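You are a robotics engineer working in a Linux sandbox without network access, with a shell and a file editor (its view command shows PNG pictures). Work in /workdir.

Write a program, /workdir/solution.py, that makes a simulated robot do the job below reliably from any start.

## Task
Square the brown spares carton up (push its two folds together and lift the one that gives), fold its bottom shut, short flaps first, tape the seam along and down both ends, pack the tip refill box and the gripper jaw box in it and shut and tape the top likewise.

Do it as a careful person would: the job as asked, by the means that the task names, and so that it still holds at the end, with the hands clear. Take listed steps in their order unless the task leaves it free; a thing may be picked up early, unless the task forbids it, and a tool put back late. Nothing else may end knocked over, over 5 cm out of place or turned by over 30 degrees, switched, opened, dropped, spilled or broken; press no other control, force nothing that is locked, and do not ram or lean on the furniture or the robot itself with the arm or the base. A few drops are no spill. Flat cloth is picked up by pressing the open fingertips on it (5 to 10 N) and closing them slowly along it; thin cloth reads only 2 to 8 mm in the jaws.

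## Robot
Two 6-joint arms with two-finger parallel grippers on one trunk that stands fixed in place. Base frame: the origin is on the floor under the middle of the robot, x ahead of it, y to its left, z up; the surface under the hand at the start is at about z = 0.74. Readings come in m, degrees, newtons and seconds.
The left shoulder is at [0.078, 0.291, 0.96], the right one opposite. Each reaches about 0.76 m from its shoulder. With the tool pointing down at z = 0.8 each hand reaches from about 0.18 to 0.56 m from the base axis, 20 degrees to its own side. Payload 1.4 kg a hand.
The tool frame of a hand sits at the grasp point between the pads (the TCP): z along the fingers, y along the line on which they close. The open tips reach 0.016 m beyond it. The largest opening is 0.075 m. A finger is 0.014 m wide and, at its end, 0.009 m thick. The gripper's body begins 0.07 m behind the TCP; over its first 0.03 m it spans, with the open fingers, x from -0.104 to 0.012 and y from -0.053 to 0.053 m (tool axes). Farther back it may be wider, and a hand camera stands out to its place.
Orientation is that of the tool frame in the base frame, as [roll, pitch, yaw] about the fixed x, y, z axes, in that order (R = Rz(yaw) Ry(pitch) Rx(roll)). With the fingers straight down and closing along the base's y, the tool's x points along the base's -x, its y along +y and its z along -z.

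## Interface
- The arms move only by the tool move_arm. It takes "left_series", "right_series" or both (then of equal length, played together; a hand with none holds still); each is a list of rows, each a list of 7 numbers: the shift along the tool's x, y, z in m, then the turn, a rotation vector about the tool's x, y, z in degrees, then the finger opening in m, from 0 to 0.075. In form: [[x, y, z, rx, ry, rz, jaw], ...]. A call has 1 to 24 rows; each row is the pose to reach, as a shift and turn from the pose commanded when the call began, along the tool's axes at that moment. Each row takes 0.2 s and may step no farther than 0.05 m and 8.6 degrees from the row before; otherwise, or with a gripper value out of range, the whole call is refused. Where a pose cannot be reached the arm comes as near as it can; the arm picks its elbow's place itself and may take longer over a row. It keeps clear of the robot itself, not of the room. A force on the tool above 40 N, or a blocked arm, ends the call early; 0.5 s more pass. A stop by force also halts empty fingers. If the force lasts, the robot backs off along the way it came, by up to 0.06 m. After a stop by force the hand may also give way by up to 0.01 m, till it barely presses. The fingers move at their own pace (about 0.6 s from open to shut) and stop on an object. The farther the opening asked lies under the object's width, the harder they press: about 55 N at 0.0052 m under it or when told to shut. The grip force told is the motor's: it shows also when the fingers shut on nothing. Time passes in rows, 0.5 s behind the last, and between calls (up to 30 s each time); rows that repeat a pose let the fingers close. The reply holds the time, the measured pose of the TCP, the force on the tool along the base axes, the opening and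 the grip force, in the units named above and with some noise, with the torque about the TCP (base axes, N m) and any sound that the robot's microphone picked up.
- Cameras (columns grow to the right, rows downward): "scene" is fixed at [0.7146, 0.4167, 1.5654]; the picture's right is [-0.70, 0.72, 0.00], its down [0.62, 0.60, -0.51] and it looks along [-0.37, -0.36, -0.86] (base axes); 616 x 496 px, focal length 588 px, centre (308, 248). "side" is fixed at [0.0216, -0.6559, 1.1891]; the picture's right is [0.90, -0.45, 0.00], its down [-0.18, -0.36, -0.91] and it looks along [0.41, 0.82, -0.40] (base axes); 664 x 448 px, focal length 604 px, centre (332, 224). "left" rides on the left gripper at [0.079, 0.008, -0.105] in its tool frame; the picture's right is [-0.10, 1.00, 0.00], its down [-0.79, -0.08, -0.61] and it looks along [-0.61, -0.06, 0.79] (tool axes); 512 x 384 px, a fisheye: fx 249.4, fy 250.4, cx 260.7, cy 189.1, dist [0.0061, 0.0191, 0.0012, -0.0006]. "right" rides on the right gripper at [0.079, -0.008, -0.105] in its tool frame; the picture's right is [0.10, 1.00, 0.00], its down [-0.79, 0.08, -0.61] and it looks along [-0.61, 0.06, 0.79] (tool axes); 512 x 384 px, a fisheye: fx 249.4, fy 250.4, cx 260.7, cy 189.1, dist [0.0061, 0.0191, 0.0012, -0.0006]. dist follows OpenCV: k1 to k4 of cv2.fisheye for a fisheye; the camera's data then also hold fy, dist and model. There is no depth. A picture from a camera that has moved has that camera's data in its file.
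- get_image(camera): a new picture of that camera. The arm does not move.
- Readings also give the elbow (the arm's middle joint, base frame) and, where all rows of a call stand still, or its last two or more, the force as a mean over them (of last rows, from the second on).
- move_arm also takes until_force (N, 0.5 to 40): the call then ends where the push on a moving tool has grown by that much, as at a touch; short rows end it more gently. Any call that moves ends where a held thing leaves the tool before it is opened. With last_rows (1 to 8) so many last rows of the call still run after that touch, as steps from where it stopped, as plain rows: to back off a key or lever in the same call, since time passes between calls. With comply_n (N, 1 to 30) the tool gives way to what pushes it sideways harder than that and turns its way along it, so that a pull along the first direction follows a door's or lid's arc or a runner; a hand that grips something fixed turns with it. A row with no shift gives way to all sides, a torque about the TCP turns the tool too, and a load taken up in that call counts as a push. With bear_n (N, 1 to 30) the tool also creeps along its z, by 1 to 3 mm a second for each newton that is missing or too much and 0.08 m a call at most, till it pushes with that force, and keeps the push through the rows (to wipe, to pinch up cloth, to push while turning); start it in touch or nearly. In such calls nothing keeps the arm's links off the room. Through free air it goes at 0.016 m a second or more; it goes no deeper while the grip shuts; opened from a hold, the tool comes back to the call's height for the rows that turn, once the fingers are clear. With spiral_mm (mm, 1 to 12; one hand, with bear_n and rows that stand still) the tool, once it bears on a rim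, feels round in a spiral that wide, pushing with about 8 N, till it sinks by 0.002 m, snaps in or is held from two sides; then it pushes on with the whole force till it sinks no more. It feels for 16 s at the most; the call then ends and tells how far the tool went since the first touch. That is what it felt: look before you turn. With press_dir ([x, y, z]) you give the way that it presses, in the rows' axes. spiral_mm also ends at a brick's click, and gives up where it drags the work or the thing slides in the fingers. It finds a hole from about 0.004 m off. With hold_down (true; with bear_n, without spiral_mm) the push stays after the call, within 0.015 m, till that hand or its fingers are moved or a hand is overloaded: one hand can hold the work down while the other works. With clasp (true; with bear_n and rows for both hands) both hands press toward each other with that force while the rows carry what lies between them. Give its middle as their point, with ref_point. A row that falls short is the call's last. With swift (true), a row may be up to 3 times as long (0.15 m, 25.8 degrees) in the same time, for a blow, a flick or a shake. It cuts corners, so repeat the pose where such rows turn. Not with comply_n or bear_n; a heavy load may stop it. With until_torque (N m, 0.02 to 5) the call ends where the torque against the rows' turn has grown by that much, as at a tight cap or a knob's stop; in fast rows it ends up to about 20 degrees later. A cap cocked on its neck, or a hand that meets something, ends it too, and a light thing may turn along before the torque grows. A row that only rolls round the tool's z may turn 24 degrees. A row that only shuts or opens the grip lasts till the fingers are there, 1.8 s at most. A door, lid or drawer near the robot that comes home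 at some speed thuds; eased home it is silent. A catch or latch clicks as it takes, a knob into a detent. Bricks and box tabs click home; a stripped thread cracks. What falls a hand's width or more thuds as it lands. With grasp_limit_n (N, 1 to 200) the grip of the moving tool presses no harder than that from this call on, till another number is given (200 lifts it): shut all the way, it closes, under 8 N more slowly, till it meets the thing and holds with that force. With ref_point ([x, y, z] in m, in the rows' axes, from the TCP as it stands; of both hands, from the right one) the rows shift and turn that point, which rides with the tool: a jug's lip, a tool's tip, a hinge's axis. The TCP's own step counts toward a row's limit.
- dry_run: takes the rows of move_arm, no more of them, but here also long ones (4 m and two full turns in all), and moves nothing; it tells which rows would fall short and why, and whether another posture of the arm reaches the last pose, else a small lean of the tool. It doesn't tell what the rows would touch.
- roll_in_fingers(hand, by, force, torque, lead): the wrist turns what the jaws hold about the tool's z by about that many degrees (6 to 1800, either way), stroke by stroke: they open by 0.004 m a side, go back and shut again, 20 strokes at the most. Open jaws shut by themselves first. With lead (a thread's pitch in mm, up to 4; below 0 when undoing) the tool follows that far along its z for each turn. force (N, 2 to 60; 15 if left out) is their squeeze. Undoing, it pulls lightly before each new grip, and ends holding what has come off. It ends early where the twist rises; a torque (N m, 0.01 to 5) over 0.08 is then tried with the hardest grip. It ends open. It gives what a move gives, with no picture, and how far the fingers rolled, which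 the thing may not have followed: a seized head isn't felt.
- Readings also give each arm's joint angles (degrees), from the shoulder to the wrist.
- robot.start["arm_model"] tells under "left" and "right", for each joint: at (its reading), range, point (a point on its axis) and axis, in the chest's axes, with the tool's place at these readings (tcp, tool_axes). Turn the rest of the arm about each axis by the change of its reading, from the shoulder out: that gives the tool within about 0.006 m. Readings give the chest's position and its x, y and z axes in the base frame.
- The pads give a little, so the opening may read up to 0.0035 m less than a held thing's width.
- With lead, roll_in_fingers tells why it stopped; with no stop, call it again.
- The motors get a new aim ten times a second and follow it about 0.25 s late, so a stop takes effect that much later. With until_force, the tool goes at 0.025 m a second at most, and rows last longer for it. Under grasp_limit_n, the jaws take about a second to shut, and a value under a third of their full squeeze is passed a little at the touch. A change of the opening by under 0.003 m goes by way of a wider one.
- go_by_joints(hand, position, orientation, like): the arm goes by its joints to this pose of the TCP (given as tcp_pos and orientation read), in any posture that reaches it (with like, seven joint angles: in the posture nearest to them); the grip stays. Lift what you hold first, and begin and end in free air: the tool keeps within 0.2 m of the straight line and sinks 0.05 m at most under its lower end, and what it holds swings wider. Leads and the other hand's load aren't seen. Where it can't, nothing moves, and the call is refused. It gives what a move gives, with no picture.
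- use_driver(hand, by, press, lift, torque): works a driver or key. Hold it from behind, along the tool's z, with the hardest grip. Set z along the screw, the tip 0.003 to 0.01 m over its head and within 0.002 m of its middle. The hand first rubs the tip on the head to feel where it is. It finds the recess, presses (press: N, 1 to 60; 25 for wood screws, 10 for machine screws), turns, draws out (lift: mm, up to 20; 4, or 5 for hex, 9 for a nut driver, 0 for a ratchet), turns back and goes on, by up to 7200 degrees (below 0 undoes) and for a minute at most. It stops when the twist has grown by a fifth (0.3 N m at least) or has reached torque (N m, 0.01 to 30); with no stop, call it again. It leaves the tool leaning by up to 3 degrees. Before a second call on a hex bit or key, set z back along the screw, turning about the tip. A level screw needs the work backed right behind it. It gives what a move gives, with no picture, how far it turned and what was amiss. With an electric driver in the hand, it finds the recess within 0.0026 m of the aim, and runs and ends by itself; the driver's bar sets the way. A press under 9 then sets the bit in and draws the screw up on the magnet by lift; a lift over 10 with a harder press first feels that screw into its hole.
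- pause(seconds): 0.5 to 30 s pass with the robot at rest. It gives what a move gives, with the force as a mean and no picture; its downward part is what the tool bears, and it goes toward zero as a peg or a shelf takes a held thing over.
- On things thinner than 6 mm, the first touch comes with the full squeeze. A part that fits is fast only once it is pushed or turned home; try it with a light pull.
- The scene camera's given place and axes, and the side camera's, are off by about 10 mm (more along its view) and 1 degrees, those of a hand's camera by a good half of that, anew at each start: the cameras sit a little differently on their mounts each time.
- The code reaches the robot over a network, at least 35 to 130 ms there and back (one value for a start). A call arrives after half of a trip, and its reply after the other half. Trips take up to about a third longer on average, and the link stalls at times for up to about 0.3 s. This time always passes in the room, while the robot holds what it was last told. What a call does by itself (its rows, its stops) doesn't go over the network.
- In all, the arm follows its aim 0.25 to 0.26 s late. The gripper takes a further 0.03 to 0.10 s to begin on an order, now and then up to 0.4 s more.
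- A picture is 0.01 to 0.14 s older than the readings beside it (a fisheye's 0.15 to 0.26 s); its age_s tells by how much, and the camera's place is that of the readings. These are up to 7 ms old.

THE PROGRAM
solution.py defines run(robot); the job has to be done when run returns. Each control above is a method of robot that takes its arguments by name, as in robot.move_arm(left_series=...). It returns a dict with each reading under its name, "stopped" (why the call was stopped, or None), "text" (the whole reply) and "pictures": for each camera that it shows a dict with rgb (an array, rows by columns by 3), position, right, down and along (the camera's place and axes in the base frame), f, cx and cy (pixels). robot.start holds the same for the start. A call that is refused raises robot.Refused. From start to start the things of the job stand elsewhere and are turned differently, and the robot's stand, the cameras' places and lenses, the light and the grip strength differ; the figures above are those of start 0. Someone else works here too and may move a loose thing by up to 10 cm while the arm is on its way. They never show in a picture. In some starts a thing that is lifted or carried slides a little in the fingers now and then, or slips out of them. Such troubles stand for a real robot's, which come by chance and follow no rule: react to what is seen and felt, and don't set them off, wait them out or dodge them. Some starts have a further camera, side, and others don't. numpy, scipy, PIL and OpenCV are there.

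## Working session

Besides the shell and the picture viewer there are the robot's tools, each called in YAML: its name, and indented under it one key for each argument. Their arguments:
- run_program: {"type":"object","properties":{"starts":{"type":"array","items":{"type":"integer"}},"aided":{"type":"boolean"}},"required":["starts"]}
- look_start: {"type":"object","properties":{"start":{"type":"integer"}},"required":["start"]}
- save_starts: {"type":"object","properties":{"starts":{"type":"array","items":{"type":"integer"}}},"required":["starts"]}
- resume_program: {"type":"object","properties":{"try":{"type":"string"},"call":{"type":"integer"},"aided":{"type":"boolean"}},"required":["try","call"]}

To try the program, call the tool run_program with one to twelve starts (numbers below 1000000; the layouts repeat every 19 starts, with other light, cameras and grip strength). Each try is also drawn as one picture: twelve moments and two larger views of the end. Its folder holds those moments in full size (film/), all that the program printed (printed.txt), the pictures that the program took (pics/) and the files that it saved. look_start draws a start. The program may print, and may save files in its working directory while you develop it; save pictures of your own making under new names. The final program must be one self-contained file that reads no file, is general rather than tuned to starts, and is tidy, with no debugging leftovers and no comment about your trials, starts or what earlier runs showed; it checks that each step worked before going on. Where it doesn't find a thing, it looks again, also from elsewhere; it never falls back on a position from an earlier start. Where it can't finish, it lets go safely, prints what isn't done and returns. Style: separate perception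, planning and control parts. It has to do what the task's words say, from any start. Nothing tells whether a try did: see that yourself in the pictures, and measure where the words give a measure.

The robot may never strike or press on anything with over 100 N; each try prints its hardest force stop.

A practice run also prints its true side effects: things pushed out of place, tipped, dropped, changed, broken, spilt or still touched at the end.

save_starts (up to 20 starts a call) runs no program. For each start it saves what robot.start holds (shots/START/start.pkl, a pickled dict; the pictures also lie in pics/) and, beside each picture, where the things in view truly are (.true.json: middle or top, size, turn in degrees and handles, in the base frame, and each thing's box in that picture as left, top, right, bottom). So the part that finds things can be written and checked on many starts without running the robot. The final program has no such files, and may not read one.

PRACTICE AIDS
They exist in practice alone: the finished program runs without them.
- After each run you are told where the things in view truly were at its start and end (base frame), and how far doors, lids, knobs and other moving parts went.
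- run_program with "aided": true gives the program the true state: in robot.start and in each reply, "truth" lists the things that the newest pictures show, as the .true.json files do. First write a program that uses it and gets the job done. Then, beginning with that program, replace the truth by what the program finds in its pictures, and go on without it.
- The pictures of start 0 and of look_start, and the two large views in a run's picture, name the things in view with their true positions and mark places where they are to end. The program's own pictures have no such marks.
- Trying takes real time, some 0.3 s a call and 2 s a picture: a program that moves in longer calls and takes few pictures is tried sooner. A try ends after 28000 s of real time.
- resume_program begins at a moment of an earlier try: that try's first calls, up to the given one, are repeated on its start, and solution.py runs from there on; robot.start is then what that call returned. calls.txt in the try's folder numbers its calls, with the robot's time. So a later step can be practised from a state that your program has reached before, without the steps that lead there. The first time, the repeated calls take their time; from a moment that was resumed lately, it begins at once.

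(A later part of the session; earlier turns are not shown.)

run_program:
  starts: [20,21,32,33,34,35,36,37]
  aided: true

```text
start 20: the program ran to its end; ended at 1262 s after 685 calls; force stops 0; side effects: none; picture: runs/067_start20/film.png
truly, at the start (base frame, m): brown spares carton middle [0.455, 0.088, 0.742], turned -106.0 degrees; tip refill box middle [0.516, 0.347, 0.761], turned 1.0 degrees; brown spares carton inside top [0.412, 0.1, 0.813], turned -106.0 degrees; gripper jaw box middle [0.578, -0.242, 0.758], turned -132.0 degrees; blue tape gun middle [0.38, -0.329, 0.769], turned -82.0 degrees; brown spares carton right top flap middle [0.486, -0.103, 0.744], turned to -0.0 degrees (shut 90.0, open 0.0); brown spares carton right wall middle [0.407, -0.081, 0.744], turned to 2.0 degrees (shut 90.0, open 0.0)
truly, at the end (base frame, m): brown spares carton middle [0.467, 0.034, 0.792], turned -32.0 degrees; tip refill box middle [0.388, -0.052, 0.768], turned -32.0 degrees; brown spares carton inside top [0.428, -0.027, 0.748], turned -32.0 degrees; gripper jaw box middle [0.436, 0.007, 0.765], turned -35.0 degrees; blue tape gun middle [0.38, -0.33, 0.769], turned -81.0 degrees; brown spares carton back top flap middle [0.412, -0.059, 0.843], turned to 90.3 degrees (shut 90.0, open 0.0); brown spares carton back wall middle [0.393, -0.09, 0.792], turned to 91.6 degrees (shut 90.0, open 0.0); brown spares carton right top flap middle [0.49, -0.066, 0.836], turned to 95.7 degrees (shut 90.0, open 0.0); brown spares carton left top flap middle [0.37, 0.011, 0.839], turned to 90.0 degrees (shut 90.0, open 0.0); brown spares carton left wall middle [0.339, 0.029, 0.792], turned to 88.4 degrees (shut 90.0, open 0.0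); brown spares carton front top flap middle [0.448, 0.004, 0.843], turned to 90.4 degrees (shut 90.0, open 0.0); brown spares carton back bottom flap middle [0.412, -0.059, 0.742], turned to 90.0 degrees (shut 90.0, open 0.0); brown spares carton right wall middle [0.52, -0.085, 0.792], turned to 88.4 degrees (shut 90.0, open 0.0); brown spares carton right bottom flap middle [0.49, -0.066, 0.745], turned to 89.7 degrees (shut 90.0, open 0.0); brown spares carton left bottom flap middle [0.37, 0.011, 0.745], turned to 89.7 degrees (shut 90.0, open 0.0); brown spares carton front bottom flap middle [0.448, 0.004, 0.742], turned to 90.0 degrees (shut 90.0, open 0.0)
truly, parts that move: brown spares carton right top flap turns from 90 (shut) to 0 (open) degrees: -0 at the start, -44.7 to 160.9 on the way, 95.7 at the end; brown spares carton right wall turns from 90 (shut) to 0 (open) degrees: 2 at the start, 2 to 135 on the way, 88.4 at the end; brown spares carton left bottom flap turns from 90 (shut) to 0 (open) degrees: 0 at the start, 0 to 160.3 on the way, 89.7 at the end; brown spares carton left wall turns from 90 (shut) to 0 (open) degrees: 2 at the start, 2 to 135 on the way, 88.4 at the end; brown spares carton front bottom flap turns from 90 (shut) to 0 (open) degrees: 0 at the start, 0 to 90.5 on the way, 90 at the end; brown spares carton left top flap turns from 90 (shut) to 0 (open) degrees: 0 at the start, -44.9 to 133.5 on the way, 90 at the end; brown spares carton front top flap turns from 90 (shut) to 0 (open) degrees: 0 at the start, -1.4 to 90.5 on the way, 90.4 at the end; brown spares carton back bottom flap turns from 90 (shut) to 0 (open) degrees: 0 at the start, -0.7 to 90.5 on the way, 90 at the end
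[357] tape [100. 100. 100.]
[678] tape [100. 100.  nan]
[683] tape [100. 100. 100.]
The carton is packed, shut and taped.
[685] END 1262s cpu 225

start 21: the program ran to its end; ended at 217 s after 104 calls; force stops 0; side effects: none; picture: runs/067_start21/film.png
truly, at the start (base frame, m): brown spares carton middle [0.39, -0.05, 0.742], turned -90.0 degrees; tip refill box middle [0.485, 0.206, 0.761], turned -52.0 degrees; brown spares carton inside top [0.345, -0.05, 0.813], turned -90.0 degrees; gripper jaw box middle [0.536, -0.48, 0.758], turned -148.0 degrees; blue tape gun middle [0.33, -0.479, 0.769], turned -82.0 degrees; brown spares carton right bottom flap middle [0.308, -0.225, 0.744], turned to -0.0 degrees (shut 90.0, open 0.0); plunger middle [0.51, 0.766, 0.778], turned -90.0 degrees; brown spares carton back bottom flap middle [0.304, -0.19, 0.751], turned to 0.0 degrees (shut 90.0, open 0.0); brown spares carton right wall middle [0.39, -0.225, 0.744], turned to 2.0 degrees (shut 90.0, open 0.0); drive bar middle [0.335, 0.825, 0.761], turned -90.0 degrees; clamp plate middle [0.405, 0.825, 0.759], turned -90.0 degrees; plunger middle [0.51, 0.812, 0.778], turned -90.0 degrees; plate rest middle [0.37, 0.825, 0.748], turned -90.0 degrees; brown spares carton back wall middle [0.39, -0.19, 0.751], turned to 178.0 degrees (shut 90.0, open 0.0); brown spares carton right top flap middle [0.472, -0.225, 0.744], turned to -0.0 degrees (shut 90.0, open 0.0); plunger block middle [0.51, 0.835, 0.757], turned -90.0 degrees
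truly, at the end (base frame, m): brown spares carton middle [0.39, -0.05, 0.742], turned -90.0 degrees; tip refill box middle [0.485, 0.206, 0.761], turned -52.0 degrees; brown spares carton inside top [0.345, -0.05, 0.813], turned -90.0 degrees; gripper jaw box middle [0.536, -0.48, 0.758], turned -148.0 degrees; brown spares carton right bottom flap middle [0.308, -0.225, 0.744], turned to -0.0 degrees (shut 90.0, open 0.0); brown spares carton back bottom flap middle [0.304, -0.19, 0.751], turned to 0.0 degrees (shut 90.0, open 0.0); brown spares carton right wall middle [0.39, -0.225, 0.744], turned to 2.0 degrees (shut 90.0, open 0.0); brown spares carton back wall middle [0.39, -0.19, 0.751], turned to 178.0 degrees (shut 90.0, open 0.0); brown spares carton right top flap middle [0.472, -0.225, 0.744], turned to -0.0 degrees (shut 90.0, open 0.0); blue tape gun middle [0.33, -0.479, 0.769], turned -82.0 degrees; brown spares carton back top flap middle [0.476, -0.19, 0.751], turned to 0.0 degrees (shut 90.0, open 0.0); brown spares carton front bottom flap middle [0.304, -0.05, 0.742], turned to 0.0 degrees (shut 90.0, open 0.0); brown spares carton left bottom flap middle [0.308, -0.015, 0.748], turned to 0.0 degrees (shut 90.0, open 0.0); brown spares carton left wall middle [0.39, -0.015, 0.748], turned to 2.0 degrees (shut 90.0, open 0.0); brown spares carton front top flap middle [0.476, -0.05, 0.742], turned to 0.0 degrees (shut 90.0, open 0.0); brown spares carton left top flap middle [0.472, -0.015, 0.748], turned to 0.0 degrees (shut 90.0, open 0.0)
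truly, parts that move: brown spares carton right bottom flap turns from 90 (shut) to 0 (open) degrees: -0 at the start, -0 to -0 on the way, -0 at the end; brown spares carton back bottom flap turns from 90 (shut) to 0 (open) degrees: 0 at the start, 0 to 0 on the way, 0 at the end; brown spares carton right wall turns from 90 (shut) to 0 (open) degrees: 2 at the start, 2 to 2 on the way, 2 at the end; brown spares carton back wall turns from 90 (shut) to 0 (open) degrees: 178 at the start, 178 to 178 on the way, 178 at the end; brown spares carton right top flap turns from 90 (shut) to 0 (open) degrees: -0 at the start, -0 to -0 on the way, -0 at the end; brown spares carton left bottom flap turns from 90 (shut) to 0 (open) degrees: 0 at the start, 0 to 0 on the way, 0 at the end; brown spares carton front bottom flap turns from 90 (shut) to 0 (open) degrees: 0 at the start, 0 to 0 on the way, 0 at the end; brown spares carton left wall turns from 90 (shut) to 0 (open) degrees: 2 at the start, 2 to 2 on the way, 2 at the end
Gave up: the gripper jaw box is nowhere to be seen. Not done: find the other things; square the carton up; stand it on its top; fold its bottom shut and tape it; turn the carton over; pack the tip refill box; push it to one side; pack the gripper jaw box; fold the top shut and tape it; take the hands away.
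[104] END 217s cpu 79

start 32: the program ran to its end; ended at 1263 s after 679 calls; force stops 0; side effects: none; picture: runs/067_start32/film.png
truly, at the start (base frame, m): brown spares carton middle [0.38, 0.008, 0.742], turned -101.0 degrees; tip refill box middle [0.41, 0.324, 0.761], turned -34.0 degrees; brown spares carton inside top [0.336, 0.016, 0.813], turned -101.0 degrees; gripper jaw box middle [0.485, -0.34, 0.758], turned 105.0 degrees; brown spares carton back wall middle [0.352, -0.129, 0.751], turned to 178.0 degrees (shut 90.0, open 0.0); brown spares carton back top flap middle [0.437, -0.146, 0.751], turned to 0.0 degrees (shut 90.0, open 0.0); brown spares carton back bottom flap middle [0.268, -0.113, 0.751], turned to 0.0 degrees (shut 90.0, open 0.0); brown spares carton left bottom flap middle [0.306, 0.058, 0.748], turned to 0.0 degrees (shut 90.0, open 0.0); brown spares carton front bottom flap middle [0.295, 0.025, 0.742], turned to 0.0 degrees (shut 90.0, open 0.0); brown spares carton front top flap middle [0.465, -0.009, 0.742], turned to 0.0 degrees (shut 90.0, open 0.0); brown spares carton left wall middle [0.387, 0.042, 0.748], turned to 2.0 degrees (shut 90.0, open 0.0); brown spares carton left top flap middle [0.468, 0.026, 0.748], turned to 0.0 degrees (shut 90.0, open 0.0); leaflet middle [0.676, -0.084, 0.873], turned -97.0 degrees; blue tape gun middle [0.28, -0.429, 0.769], turned -82.0 degrees
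truly, at the end (base frame, m): brown spares carton middle [0.458, 0.019, 0.792], turned -35.0 degrees; tip refill box middle [0.373, -0.063, 0.768], turned -35.0 degrees; brown spares carton inside top [0.416, -0.04, 0.748], turned -35.0 degrees; gripper jaw box middle [0.416, -0.008, 0.765], turned -36.0 degrees; blue tape gun middle [0.279, -0.437, 0.769], turned -82.0 degrees; brown spares carton back top flap middle [0.398, -0.071, 0.843], turned to 90.0 degrees (shut 90.0, open 0.0); brown spares carton back wall middle [0.377, -0.1, 0.792], turned to 91.5 degrees (shut 90.0, open 0.0); brown spares carton right top flap middle [0.475, -0.083, 0.836], turned to 95.2 degrees (shut 90.0, open 0.0); brown spares carton left top flap middle [0.36, 0.001, 0.839], turned to 90.0 degrees (shut 90.0, open 0.0); brown spares carton left wall middle [0.33, 0.021, 0.792], turned to 88.5 degrees (shut 90.0, open 0.0); brown spares carton right wall middle [0.505, -0.103, 0.792], turned to 88.5 degrees (shut 90.0, open 0.0); brown spares carton front top flap middle [0.437, -0.01, 0.843], turned to 90.3 degrees (shut 90.0, open 0.0); brown spares carton back bottom flap middle [0.398, -0.071, 0.742], turned to 90.0 degrees (shut 90.0, open 0.0); brown spares carton left bottom flap middle [0.36, 0.001, 0.745], turned to 89.7 degrees (shut 90.0, open 0.0); brown spares carton front bottom flap middle [0.437, -0.01, 0.742], turned to 90.0 degrees (shut 90.0, open 0.0)
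truly, parts that move: brown spares carton back wall turns from 90 (shut) to 0 (open) degrees: 178 at the start, 45 to 178 on the way, 91.5 at the end; brown spares carton back top flap turns from 90 (shut) to 0 (open) degrees: 0 at the start, -0.9 to 90.1 on the way, 90 at the end; brown spares carton back bottom flap turns from 90 (shut) to 0 (open) degrees: 0 at the start, -1.9 to 90.5 on the way, 90 at the end; brown spares carton left bottom flap turns from 90 (shut) to 0 (open) degrees: 0 at the start, 0 to 160.3 on the way, 89.7 at the end; brown spares carton front bottom flap turns from 90 (shut) to 0 (open) degrees: 0 at the start, 0 to 90.5 on the way, 90 at the end; brown spares carton front top flap turns from 90 (shut) to 0 (open) degrees: 0 at the start, -1.7 to 90.4 on the way, 90.3 at the end; brown spares carton left wall turns from 90 (shut) to 0 (open) degrees: 2 at the start, 2 to 135 on the way, 88.5 at the end; brown spares carton left top flap turns from 90 (shut) to 0 (open) degrees: 0 at the start, -41.5 to 133.5 on the way, 90 at the end
[98] INTERRUPTED confirm:88<pick:149 the gripper jaw box has moved
[350] tape [100. 100. 100.]
[677] tape [100. 100. 100.]
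The carton is packed, shut and taped.
[679] END 1263s cpu 212

start 33: the program ran to its end; ended at 1374 s after 752 calls; force stops 0; side effects: none; picture: runs/067_start33/film.png
truly, at the start (base frame, m): brown spares carton middle [0.472, 0.131, 0.742], turned -85.0 degrees; tip refill box middle [0.474, 0.351, 0.761], turned -91.0 degrees; brown spares carton inside top [0.427, 0.127, 0.813], turned -85.0 degrees; gripper jaw box middle [0.618, -0.192, 0.758], turned -130.0 degrees; blue tape gun middle [0.33, -0.279, 0.769], turned -82.0 degrees
truly, at the end (base frame, m): brown spares carton middle [0.455, 0.038, 0.792], turned -32.0 degrees; tip refill box middle [0.377, -0.045, 0.768], turned -30.0 degrees; gripper jaw box middle [0.423, 0.002, 0.765], turned -32.0 degrees; brown spares carton back top flap middle [0.397, -0.062, 0.866], turned to 51.0 degrees (shut 90.0, open 0.0); brown spares carton back wall middle [0.383, -0.086, 0.792], turned to 91.5 degrees (shut 90.0, open 0.0); brown spares carton right top flap middle [0.479, -0.062, 0.836], turned to 94.6 degrees (shut 90.0, open 0.0); brown spares carton left top flap middle [0.359, 0.014, 0.84], turned to 88.0 degrees (shut 90.0, open 0.0); brown spares carton left wall middle [0.328, 0.032, 0.792], turned to 88.5 degrees (shut 90.0, open 0.0); brown spares carton front top flap middle [0.441, 0.014, 0.866], turned to 51.0 degrees (shut 90.0, open 0.0); brown spares carton right wall middle [0.51, -0.08, 0.792], turned to 88.5 degrees (shut 90.0, open 0.0); brown spares carton back bottom flap middle [0.401, -0.056, 0.742], turned to 90.0 degrees (shut 90.0, open 0.0); brown spares carton right bottom flap middle [0.479, -0.062, 0.745], turned to 89.7 degrees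 (shut 90.0, open 0.0); brown spares carton left bottom flap middle [0.359, 0.014, 0.745], turned to 89.7 degrees (shut 90.0, open 0.0); blue tape gun middle [0.616, -0.171, 0.769], turned -78.0 degrees; brown spares carton front bottom flap middle [0.437, 0.008, 0.742], turned to 90.0 degrees (shut 90.0, open 0.0)
truly, parts that move: brown spares carton left bottom flap turns from 90 (shut) to 0 (open) degrees: 0 at the start, 0 to 160.6 on the way, 89.7 at the end; brown spares carton left wall turns from 90 (shut) to 0 (open) degrees: 2 at the start, 2 to 135 on the way, 88.5 at the end; brown spares carton front bottom flap turns from 90 (shut) to 0 (open) degrees: 0 at the start, 0 to 90.5 on the way, 90 at the end; brown spares carton left top flap turns from 90 (shut) to 0 (open) degrees: 0 at the start, -48.7 to 133.5 on the way, 88 at the end; brown spares carton front top flap turns from 90 (shut) to 0 (open) degrees: 0 at the start, -1.8 to 90.3 on the way, 51 at the end; brown spares carton back bottom flap turns from 90 (shut) to 0 (open) degrees: 0 at the start, -1.7 to 90.5 on the way, 90 at the end; brown spares carton back wall turns from 90 (shut) to 0 (open) degrees: 178 at the start, 45 to 178 on the way, 91.5 at the end; brown spares carton back top flap turns from 90 (shut) to 0 (open) degrees: 0 at the start, -0.7 to 90.3 on the way, 51 at the end
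[371] tape [100. 100.  90.]
[487] INTERRUPTED go:142<pack:689 stopped in row 8 (left hand): the held thing left the tool; the commanded pose is now the measured one
[717] INTERRUPTED go:142<tape:574 stopped in row 22 (right hand): the held thing left the tool; the commanded pose is now the measured one
Gave up: the tape gun is out of reach. Not done: fold the top shut and tape it; take the hands away.
[752] END 1374s cpu 278

start 34: the program ran to its end; ended at 1242 s after 666 calls; force stops 0; side effects: none; picture: runs/067_start34/film.png
truly, at the start (base frame, m): brown spares carton middle [0.402, 0.006, 0.742], turned -119.0 degrees; tip refill box middle [0.595, 0.313, 0.761], turned 46.0 degrees; brown spares carton inside top [0.363, 0.028, 0.813], turned -119.0 degrees; gripper jaw box middle [0.467, -0.464, 0.758], turned -60.0 degrees; brown spares carton back wall middle [0.334, -0.116, 0.751], turned to 178.0 degrees (shut 90.0, open 0.0); brown spares carton right bottom flap middle [0.245, -0.107, 0.744], turned to -0.0 degrees (shut 90.0, open 0.0); brown spares carton back bottom flap middle [0.258, -0.074, 0.751], turned to 0.0 degrees (shut 90.0, open 0.0); brown spares carton back top flap middle [0.409, -0.158, 0.751], turned to 0.0 degrees (shut 90.0, open 0.0); brown spares carton front bottom flap middle [0.327, 0.048, 0.742], turned to 0.0 degrees (shut 90.0, open 0.0); brown spares carton front top flap middle [0.477, -0.036, 0.742], turned to 0.0 degrees (shut 90.0, open 0.0); brown spares carton left wall middle [0.419, 0.037, 0.748], turned to 2.0 degrees (shut 90.0, open 0.0); brown spares carton left bottom flap middle [0.347, 0.077, 0.748], turned to 0.0 degrees (shut 90.0, open 0.0); brown spares carton left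 top flap middle [0.491, -0.004, 0.748], turned to 0.0 degrees (shut 90.0, open 0.0); blue tape gun middle [0.28, -0.429, 0.769], turned -82.0 degrees; leaflet middle [0.682, -0.027, 0.873], turned -91.0 degrees
truly, at the end (base frame, m): brown spares carton middle [0.477, 0.033, 0.792], turned -34.0 degrees; tip refill box middle [0.398, -0.047, 0.768], turned 143.0 degrees; brown spares carton inside top [0.437, -0.026, 0.748], turned -34.0 degrees; gripper jaw box middle [0.435, 0.013, 0.765], turned 148.0 degrees; blue tape gun middle [0.3, -0.432, 0.769], turned -81.0 degrees; brown spares carton back top flap middle [0.42, -0.058, 0.843], turned to 90.2 degrees (shut 90.0, open 0.0); brown spares carton back wall middle [0.4, -0.088, 0.792], turned to 91.5 degrees (shut 90.0, open 0.0); brown spares carton left top flap middle [0.38, 0.013, 0.839], turned to 90.0 degrees (shut 90.0, open 0.0); brown spares carton right top flap middle [0.497, -0.068, 0.836], turned to 95.5 degrees (shut 90.0, open 0.0); brown spares carton left wall middle [0.35, 0.032, 0.792], turned to 88.5 degrees (shut 90.0, open 0.0); brown spares carton right wall middle [0.527, -0.087, 0.792], turned to 88.5 degrees (shut 90.0, open 0.0); brown spares carton front top flap middle [0.457, 0.004, 0.843], turned to 90.3 degrees (shut 90.0, open 0.0); brown spares carton back bottom flap middle [0.42, -0.058, 0.742], turned to 90.0 degrees (shut 90.0, open 0.0); brown spares carton left bottom flap middle [0.38, 0.013, 0.745], turned to 89.7 degrees (shut 90.0, open 0.0); brown spares carton front bottom flap middle [0.457, 0.004, 0.742], turned to 90.0 degrees (shut 90.0, open 0.0)
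truly, parts that move: brown spares carton back wall turns from 90 (shut) to 0 (open) degrees: 178 at the start, 45 to 178 on the way, 91.5 at the end; brown spares carton right bottom flap turns from 90 (shut) to 0 (open) degrees: -0 at the start, -0 to 160.2 on the way, 89.7 at the end; brown spares carton back bottom flap turns from 90 (shut) to 0 (open) degrees: 0 at the start, -1 to 90.5 on the way, 90 at the end; brown spares carton back top flap turns from 90 (shut) to 0 (open) degrees: 0 at the start, -0.9 to 90.4 on the way, 90.2 at the end; brown spares carton front bottom flap turns from 90 (shut) to 0 (open) degrees: 0 at the start, -2.4 to 90.5 on the way, 90 at the end; brown spares carton front top flap turns from 90 (shut) to 0 (open) degrees: 0 at the start, -1.4 to 90.4 on the way, 90.3 at the end; brown spares carton left wall turns from 90 (shut) to 0 (open) degrees: 2 at the start, 2 to 135 on the way, 88.5 at the end; brown spares carton left bottom flap turns from 90 (shut) to 0 (open) degrees: 0 at the start, 0 to 160 on the way, 89.7 at the end
[324] tape [100. 100. 100.]
[664] tape [100. 100. 100.]
The carton is packed, shut and taped.
[666] END 1242s cpu 235

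start 35: the program ran to its end; ended at 808 s after 412 calls; force stops 0; side effects: none; picture: runs/067_start35/film.png
truly, at the start (base frame, m): brown spares carton middle [0.405, 0.023, 0.742], turned -82.0 degrees; tip refill box middle [0.435, 0.225, 0.761], turned 155.0 degrees; brown spares carton inside top [0.361, 0.017, 0.814], turned -82.0 degrees; gripper jaw box middle [0.622, -0.292, 0.758], turned 169.0 degrees; blue tape gun middle [0.38, -0.379, 0.769], turned -82.0 degrees; brown spares carton left wall middle [0.4, 0.058, 0.748], turned to 2.0 degrees (shut 90.0, open 0.0); brown spares carton left bottom flap middle [0.318, 0.046, 0.748], turned to 0.0 degrees (shut 90.0, open 0.0); brown spares carton left top flap middle [0.482, 0.069, 0.748], turned to 0.0 degrees (shut 90.0, open 0.0); brown spares carton front bottom flap middle [0.319, 0.011, 0.742], turned to 0.0 degrees (shut 90.0, open 0.0); brown spares carton front top flap middle [0.49, 0.035, 0.742], turned to 0.0 degrees (shut 90.0, open 0.0); brown spares carton back wall middle [0.424, -0.116, 0.75], turned to 178.0 degrees (shut 90.0, open 0.0); brown spares carton back bottom flap middle [0.338, -0.127, 0.75], turned to 0.0 degrees (shut 90.0, open 0.0); brown spares carton back top flap middle [0.509, -0.104, 0.75], turned to 0.0 degrees (shut 90.0, open 0.0); brown spares carton right wall middle [0.429, -0.151, 0.744], turned to 2.0 degrees (shut 90.0, open 0.0); brown spares carton right bottom flap middle [0.347, -0.162, 0.744], turned to -0.0 degrees (shut 90.0, open 0.0); brown spares carton right top flap middle [0.51, -0.139, 0.744], turned to -0.0 degrees (shut 90.0, open 0.0)
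truly, at the end (base frame, m): brown spares carton middle [0.382, -0.087, 0.861], turned -34.0 degrees; tip refill box middle [0.447, 0.352, 0.761], turned -172.0 degrees; brown spares carton inside top [0.422, -0.028, 0.906], turned -34.0 degrees; gripper jaw box middle [0.618, -0.353, 0.758], turned -162.0 degrees; brown spares carton front bottom flap middle [0.402, -0.058, 0.912], turned to 90.4 degrees (shut 90.0, open 0.0); brown spares carton left wall middle [0.337, 0.03, 0.861], turned to 87.2 degrees (shut 90.0, open 0.0); brown spares carton left bottom flap middle [0.365, 0.009, 0.905], turned to 95.2 degrees (shut 90.0, open 0.0); brown spares carton right bottom flap middle [0.485, -0.068, 0.905], turned to 95.1 degrees (shut 90.0, open 0.0); brown spares carton front top flap middle [0.383, -0.086, 0.775], turned to 2.0 degrees (shut 90.0, open 0.0); brown spares carton right wall middle [0.513, -0.09, 0.861], turned to 87.2 degrees (shut 90.0, open 0.0); brown spares carton back bottom flap middle [0.448, -0.002, 0.912], turned to 90.5 degrees (shut 90.0, open 0.0); brown spares carton back wall middle [0.468, 0.028, 0.861], turned to 92.8 degrees (shut 90.0, open 0.0); brown spares carton left top flap middle [0.337, 0.03, 0.779], turned to 0.0 degrees (shut 90.0, open 0.0); brown spares carton right top flap middle [0.513, -0.09, 0.779], turned to 0.0 degrees (shut 90.0, open 0.0); brown spares carton back top flap middle [0.468, 0.028, 0.775], turned to 0.5 degrees (shut 90.0, open 0.0); blue tape gun middle [0.638, -0.245, 0.777], turned -6.0 degrees
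truly, parts that move: brown spares carton left wall turns from 90 (shut) to 0 (open) degrees: 2 at the start, 2 to 135 on the way, 87.2 at the end; brown spares carton left bottom flap turns from 90 (shut) to 0 (open) degrees: 0 at the start, 0 to 160.1 on the way, 95.2 at the end; brown spares carton left top flap turns from 90 (shut) to 0 (open) degrees: 0 at the start, 0 to 0 on the way, 0 at the end; brown spares carton front bottom flap turns from 90 (shut) to 0 (open) degrees: 0 at the start, -1.1 to 90.5 on the way, 90.4 at the end; brown spares carton front top flap turns from 90 (shut) to 0 (open) degrees: 0 at the start, -1.5 to 4.1 on the way, 2 at the end; brown spares carton back wall turns from 90 (shut) to 0 (open) degrees: 178 at the start, 45 to 178 on the way, 92.8 at the end; brown spares carton back bottom flap turns from 90 (shut) to 0 (open) degrees: 0 at the start, -1 to 90.5 on the way, 90.5 at the end; brown spares carton back top flap turns from 90 (shut) to 0 (open) degrees: 0 at the start, -0.6 to 3.1 on the way, 0.5 at the end
[94] INTERRUPTED pick:160<shift:205 stopped in row 3 (left hand): the held thing left the tool; the commanded pose is now the measured one
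[380] INTERRUPTED go:142<put:180 stopped in row 24 (right hand): the held thing left the tool; the commanded pose is now the measured one
Gave up: the tape gun is nowhere to be seen. Not done: fold its bottom shut and tape it; turn the carton over; pack the tip refill box; push it to one side; pack the gripper jaw box; fold the top shut and tape it; take the hands away.
[412] END 808s cpu 208

start 36: the program ran to its end; ended at 1254 s after 691 calls; force stops 0; side effects: none; picture: runs/067_start36/film.png
truly, at the start (base frame, m): brown spares carton middle [0.353, 0.042, 0.742], turned -84.0 degrees; tip refill box middle [0.336, 0.296, 0.761], turned -126.0 degrees; brown spares carton inside top [0.309, 0.037, 0.813], turned -84.0 degrees; gripper jaw box middle [0.613, -0.287, 0.758], turned -9.0 degrees; brown spares carton left wall middle [0.349, 0.077, 0.748], turned to 2.0 degrees (shut 90.0, open 0.0); blue tape gun middle [0.33, -0.379, 0.769], turned -82.0 degrees; brown spares carton left top flap middle [0.431, 0.086, 0.748], turned to 0.0 degrees (shut 90.0, open 0.0); brown spares carton left bottom flap middle [0.267, 0.068, 0.748], turned to 0.0 degrees (shut 90.0, open 0.0); brown spares carton front top flap middle [0.439, 0.052, 0.742], turned to 0.0 degrees (shut 90.0, open 0.0); brown spares carton front bottom flap middle [0.267, 0.032, 0.742], turned to 0.0 degrees (shut 90.0, open 0.0); brown spares carton back wall middle [0.369, -0.097, 0.751], turned to 178.0 degrees (shut 90.0, open 0.0); brown spares carton back top flap middle [0.454, -0.087, 0.751], turned to 0.0 degrees (shut 90.0, open 0.0); brown spares carton back bottom flap middle [0.283, -0.107, 0.751], turned to 0.0 degrees (shut 90.0, open 0.0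); leaflet middle [0.665, 0.021, 0.873], turned -91.0 degrees; brown spares carton right wall middle [0.373, -0.132, 0.744], turned to 2.0 degrees (shut 90.0, open 0.0); brown spares carton right top flap middle [0.454, -0.123, 0.744], turned to -0.0 degrees (shut 90.0, open 0.0)
truly, at the end (base frame, m): brown spares carton middle [0.461, 0.016, 0.792], turned -33.0 degrees; tip refill box middle [0.379, -0.068, 0.768], turned 147.0 degrees; brown spares carton inside top [0.422, -0.044, 0.748], turned -33.0 degrees; gripper jaw box middle [0.425, -0.016, 0.765], turned 149.0 degrees; blue tape gun middle [0.337, -0.38, 0.769], turned -81.0 degrees; brown spares carton back top flap middle [0.405, -0.076, 0.843], turned to 90.1 degrees (shut 90.0, open 0.0); brown spares carton back wall middle [0.385, -0.106, 0.792], turned to 91.6 degrees (shut 90.0, open 0.0); brown spares carton right top flap middle [0.482, -0.085, 0.836], turned to 95.2 degrees (shut 90.0, open 0.0); brown spares carton left top flap middle [0.364, -0.005, 0.839], turned to 90.0 degrees (shut 90.0, open 0.0); brown spares carton left wall middle [0.333, 0.013, 0.792], turned to 88.4 degrees (shut 90.0, open 0.0); brown spares carton front top flap middle [0.441, -0.014, 0.843], turned to 90.3 degrees (shut 90.0, open 0.0); brown spares carton right wall middle [0.512, -0.104, 0.792], turned to 88.4 degrees (shut 90.0, open 0.0); brown spares carton back bottom flap middle [0.405, -0.076, 0.742], turned to 90.0 degrees (shut 90.0, open 0.0); brown spares carton left bottom flap middle [0.364, -0.005, 0.745], turned to 89.7 degrees (shut 90.0, open 0.0); brown spares carton front bottom flap middle [0.441, -0.014, 0.742], turned to 90.0 degrees (shut 90.0, open 0.0)
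truly, parts that move: brown spares carton left wall turns from 90 (shut) to 0 (open) degrees: 2 at the start, 2 to 135 on the way, 88.4 at the end; brown spares carton left top flap turns from 90 (shut) to 0 (open) degrees: 0 at the start, -43.9 to 133.6 on the way, 90 at the end; brown spares carton left bottom flap turns from 90 (shut) to 0 (open) degrees: 0 at the start, 0 to 159.7 on the way, 89.7 at the end; brown spares carton front top flap turns from 90 (shut) to 0 (open) degrees: 0 at the start, -2 to 90.4 on the way, 90.3 at the end; brown spares carton front bottom flap turns from 90 (shut) to 0 (open) degrees: 0 at the start, 0 to 90.5 on the way, 90 at the end; brown spares carton back wall turns from 90 (shut) to 0 (open) degrees: 178 at the start, 45 to 178 on the way, 91.6 at the end; brown spares carton back top flap turns from 90 (shut) to 0 (open) degrees: 0 at the start, -1.7 to 90.5 on the way, 90.1 at the end; brown spares carton back bottom flap turns from 90 (shut) to 0 (open) degrees: 0 at the start, -1.4 to 90.5 on the way, 90 at the end
[369] tape [100. 100. 100.]
[689] tape [100. 100. 100.]
The carton is packed, shut and taped.
[691] END 1254s cpu 210

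start 37: the program ran to its end; ended at 1307 s after 728 calls; force stops 0; side effects: none; picture: runs/067_start37/film.png
truly, at the start (base frame, m): brown spares carton middle [0.398, -0.006, 0.742], turned -100.0 degrees; tip refill box middle [0.478, 0.353, 0.761], turned 61.0 degrees; brown spares carton inside top [0.354, 0.002, 0.814], turned -100.0 degrees; gripper jaw box middle [0.51, -0.376, 0.758], turned -88.0 degrees; brown spares carton back wall middle [0.375, -0.144, 0.75], turned to 178.0 degrees (shut 90.0, open 0.0); brown spares carton back bottom flap middle [0.29, -0.129, 0.75], turned to 0.0 degrees (shut 90.0, open 0.0); brown spares carton back top flap middle [0.46, -0.158, 0.75], turned to 0.0 degrees (shut 90.0, open 0.0); blue tape gun middle [0.33, -0.329, 0.769], turned -82.0 degrees; brown spares carton left bottom flap middle [0.323, 0.043, 0.749], turned to 0.0 degrees (shut 90.0, open 0.0); brown spares carton front bottom flap middle [0.313, 0.009, 0.742], turned to 0.0 degrees (shut 90.0, open 0.0); brown spares carton front top flap middle [0.484, -0.02, 0.742], turned to 0.0 degrees (shut 90.0, open 0.0); brown spares carton left wall middle [0.404, 0.029, 0.749], turned to 2.0 degrees (shut 90.0, open 0.0); brown spares carton left top flap middle [0.486, 0.015, 0.749], turned to 0.0 degrees (shut 90.0, open 0.0); leaflet middle [0.65, -0.005, 0.873], turned -99.0 degrees
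truly, at the end (base frame, m): brown spares carton middle [0.445, 0.015, 0.792], turned -37.0 degrees; tip refill box middle [0.361, -0.061, 0.768], turned -40.0 degrees; brown spares carton inside top [0.402, -0.043, 0.748], turned -37.0 degrees; gripper jaw box middle [0.406, -0.007, 0.765], turned 144.0 degrees; blue tape gun middle [0.33, -0.335, 0.769], turned -84.0 degrees; brown spares carton back top flap middle [0.383, -0.074, 0.843], turned to 90.3 degrees (shut 90.0, open 0.0); brown spares carton back wall middle [0.361, -0.102, 0.792], turned to 91.5 degrees (shut 90.0, open 0.0); brown spares carton right top flap middle [0.46, -0.087, 0.836], turned to 95.1 degrees (shut 90.0, open 0.0); brown spares carton left top flap middle [0.347, 0.0, 0.839], turned to 90.0 degrees (shut 90.0, open 0.0); brown spares carton left wall middle [0.318, 0.02, 0.792], turned to 88.5 degrees (shut 90.0, open 0.0); brown spares carton right wall middle [0.489, -0.108, 0.792], turned to 88.5 degrees (shut 90.0, open 0.0); brown spares carton front top flap middle [0.423, -0.014, 0.843], turned to 90.3 degrees (shut 90.0, open 0.0); brown spares carton back bottom flap middle [0.383, -0.074, 0.742], turned to 90.0 degrees (shut 90.0, open 0.0); brown spares carton left bottom flap middle [0.347, 0.0, 0.745], turned to 89.7 degrees (shut 90.0, open 0.0); brown spares carton front bottom flap middle [0.423, -0.014, 0.742], turned to 90.0 degrees (shut 90.0, open 0.0)
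truly, parts that move: brown spares carton back wall turns from 90 (shut) to 0 (open) degrees: 178 at the start, 45 to 178 on the way, 91.5 at the end; brown spares carton back bottom flap turns from 90 (shut) to 0 (open) degrees: 0 at the start, -1.6 to 90.5 on the way, 90 at the end; brown spares carton back top flap turns from 90 (shut) to 0 (open) degrees: 0 at the start, -0.8 to 90.4 on the way, 90.3 at the end; brown spares carton left bottom flap turns from 90 (shut) to 0 (open) degrees: 0 at the start, 0 to 160.1 on the way, 89.7 at the end; brown spares carton front bottom flap turns from 90 (shut) to 0 (open) degrees: 0 at the start, 0 to 90.5 on the way, 90 at the end; brown spares carton front top flap turns from 90 (shut) to 0 (open) degrees: 0 at the start, -1.8 to 90.4 on the way, 90.3 at the end; brown spares carton left wall turns from 90 (shut) to 0 (open) degrees: 2 at the start, 2 to 135 on the way, 88.5 at the end; brown spares carton left top flap turns from 90 (shut) to 0 (open) degrees: 0 at the start, -41.2 to 133.5 on the way, 90 at the end
[380] tape [100. 100. 100.]
[726] tape [100. 100. 100.]
The carton is packed, shut and taped.
[728] END 1307s cpu 235
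```

```bash
cd /workdir; ls; ls runs 2>/dev/null | tail; wc -l s/*; tail -3 /tmp/mon.log
```

```text
build.sh
cal.py
cal2.py
dev.py
exp1.py
exp10.py
exp11.py
exp12.py
exp13.py
exp14.py
exp15.py
exp16.py
exp17.py
exp18.py
exp19.py
exp2.py
exp20.py
exp21.py
exp22.py
exp23.py
exp24.py
exp25.py
exp26.py
exp27.py
exp28.py
exp29.py
exp2_sq.py
exp3.py
exp30.py
exp4.py
exp5.py
exp6.py
exp7.py
exp8.py
exp9.py
exp9_pop.py
fitf.py
fitk.py
lg.py
lg.sh
lgs.sh
mk.sh
mock.py
pics
runs
s
s_bak11
sh.py
shots
solution.py
src
start0
sub.py
t
tmp
util.py
066_start7
066_start9
067_start20
067_start21
067_start32
067_start33
067_start34
067_start35
067_start36
067_start37
   108 s/a_geometry.py
   311 s/b_models.py
   498 s/c_perception.py
   386 s/d_planning.py
   222 s/e_control.py
   755 s/f_job.py
  2280 totaltail: cannot open '/tmp/mon.log' for reading: No such file or directory
```

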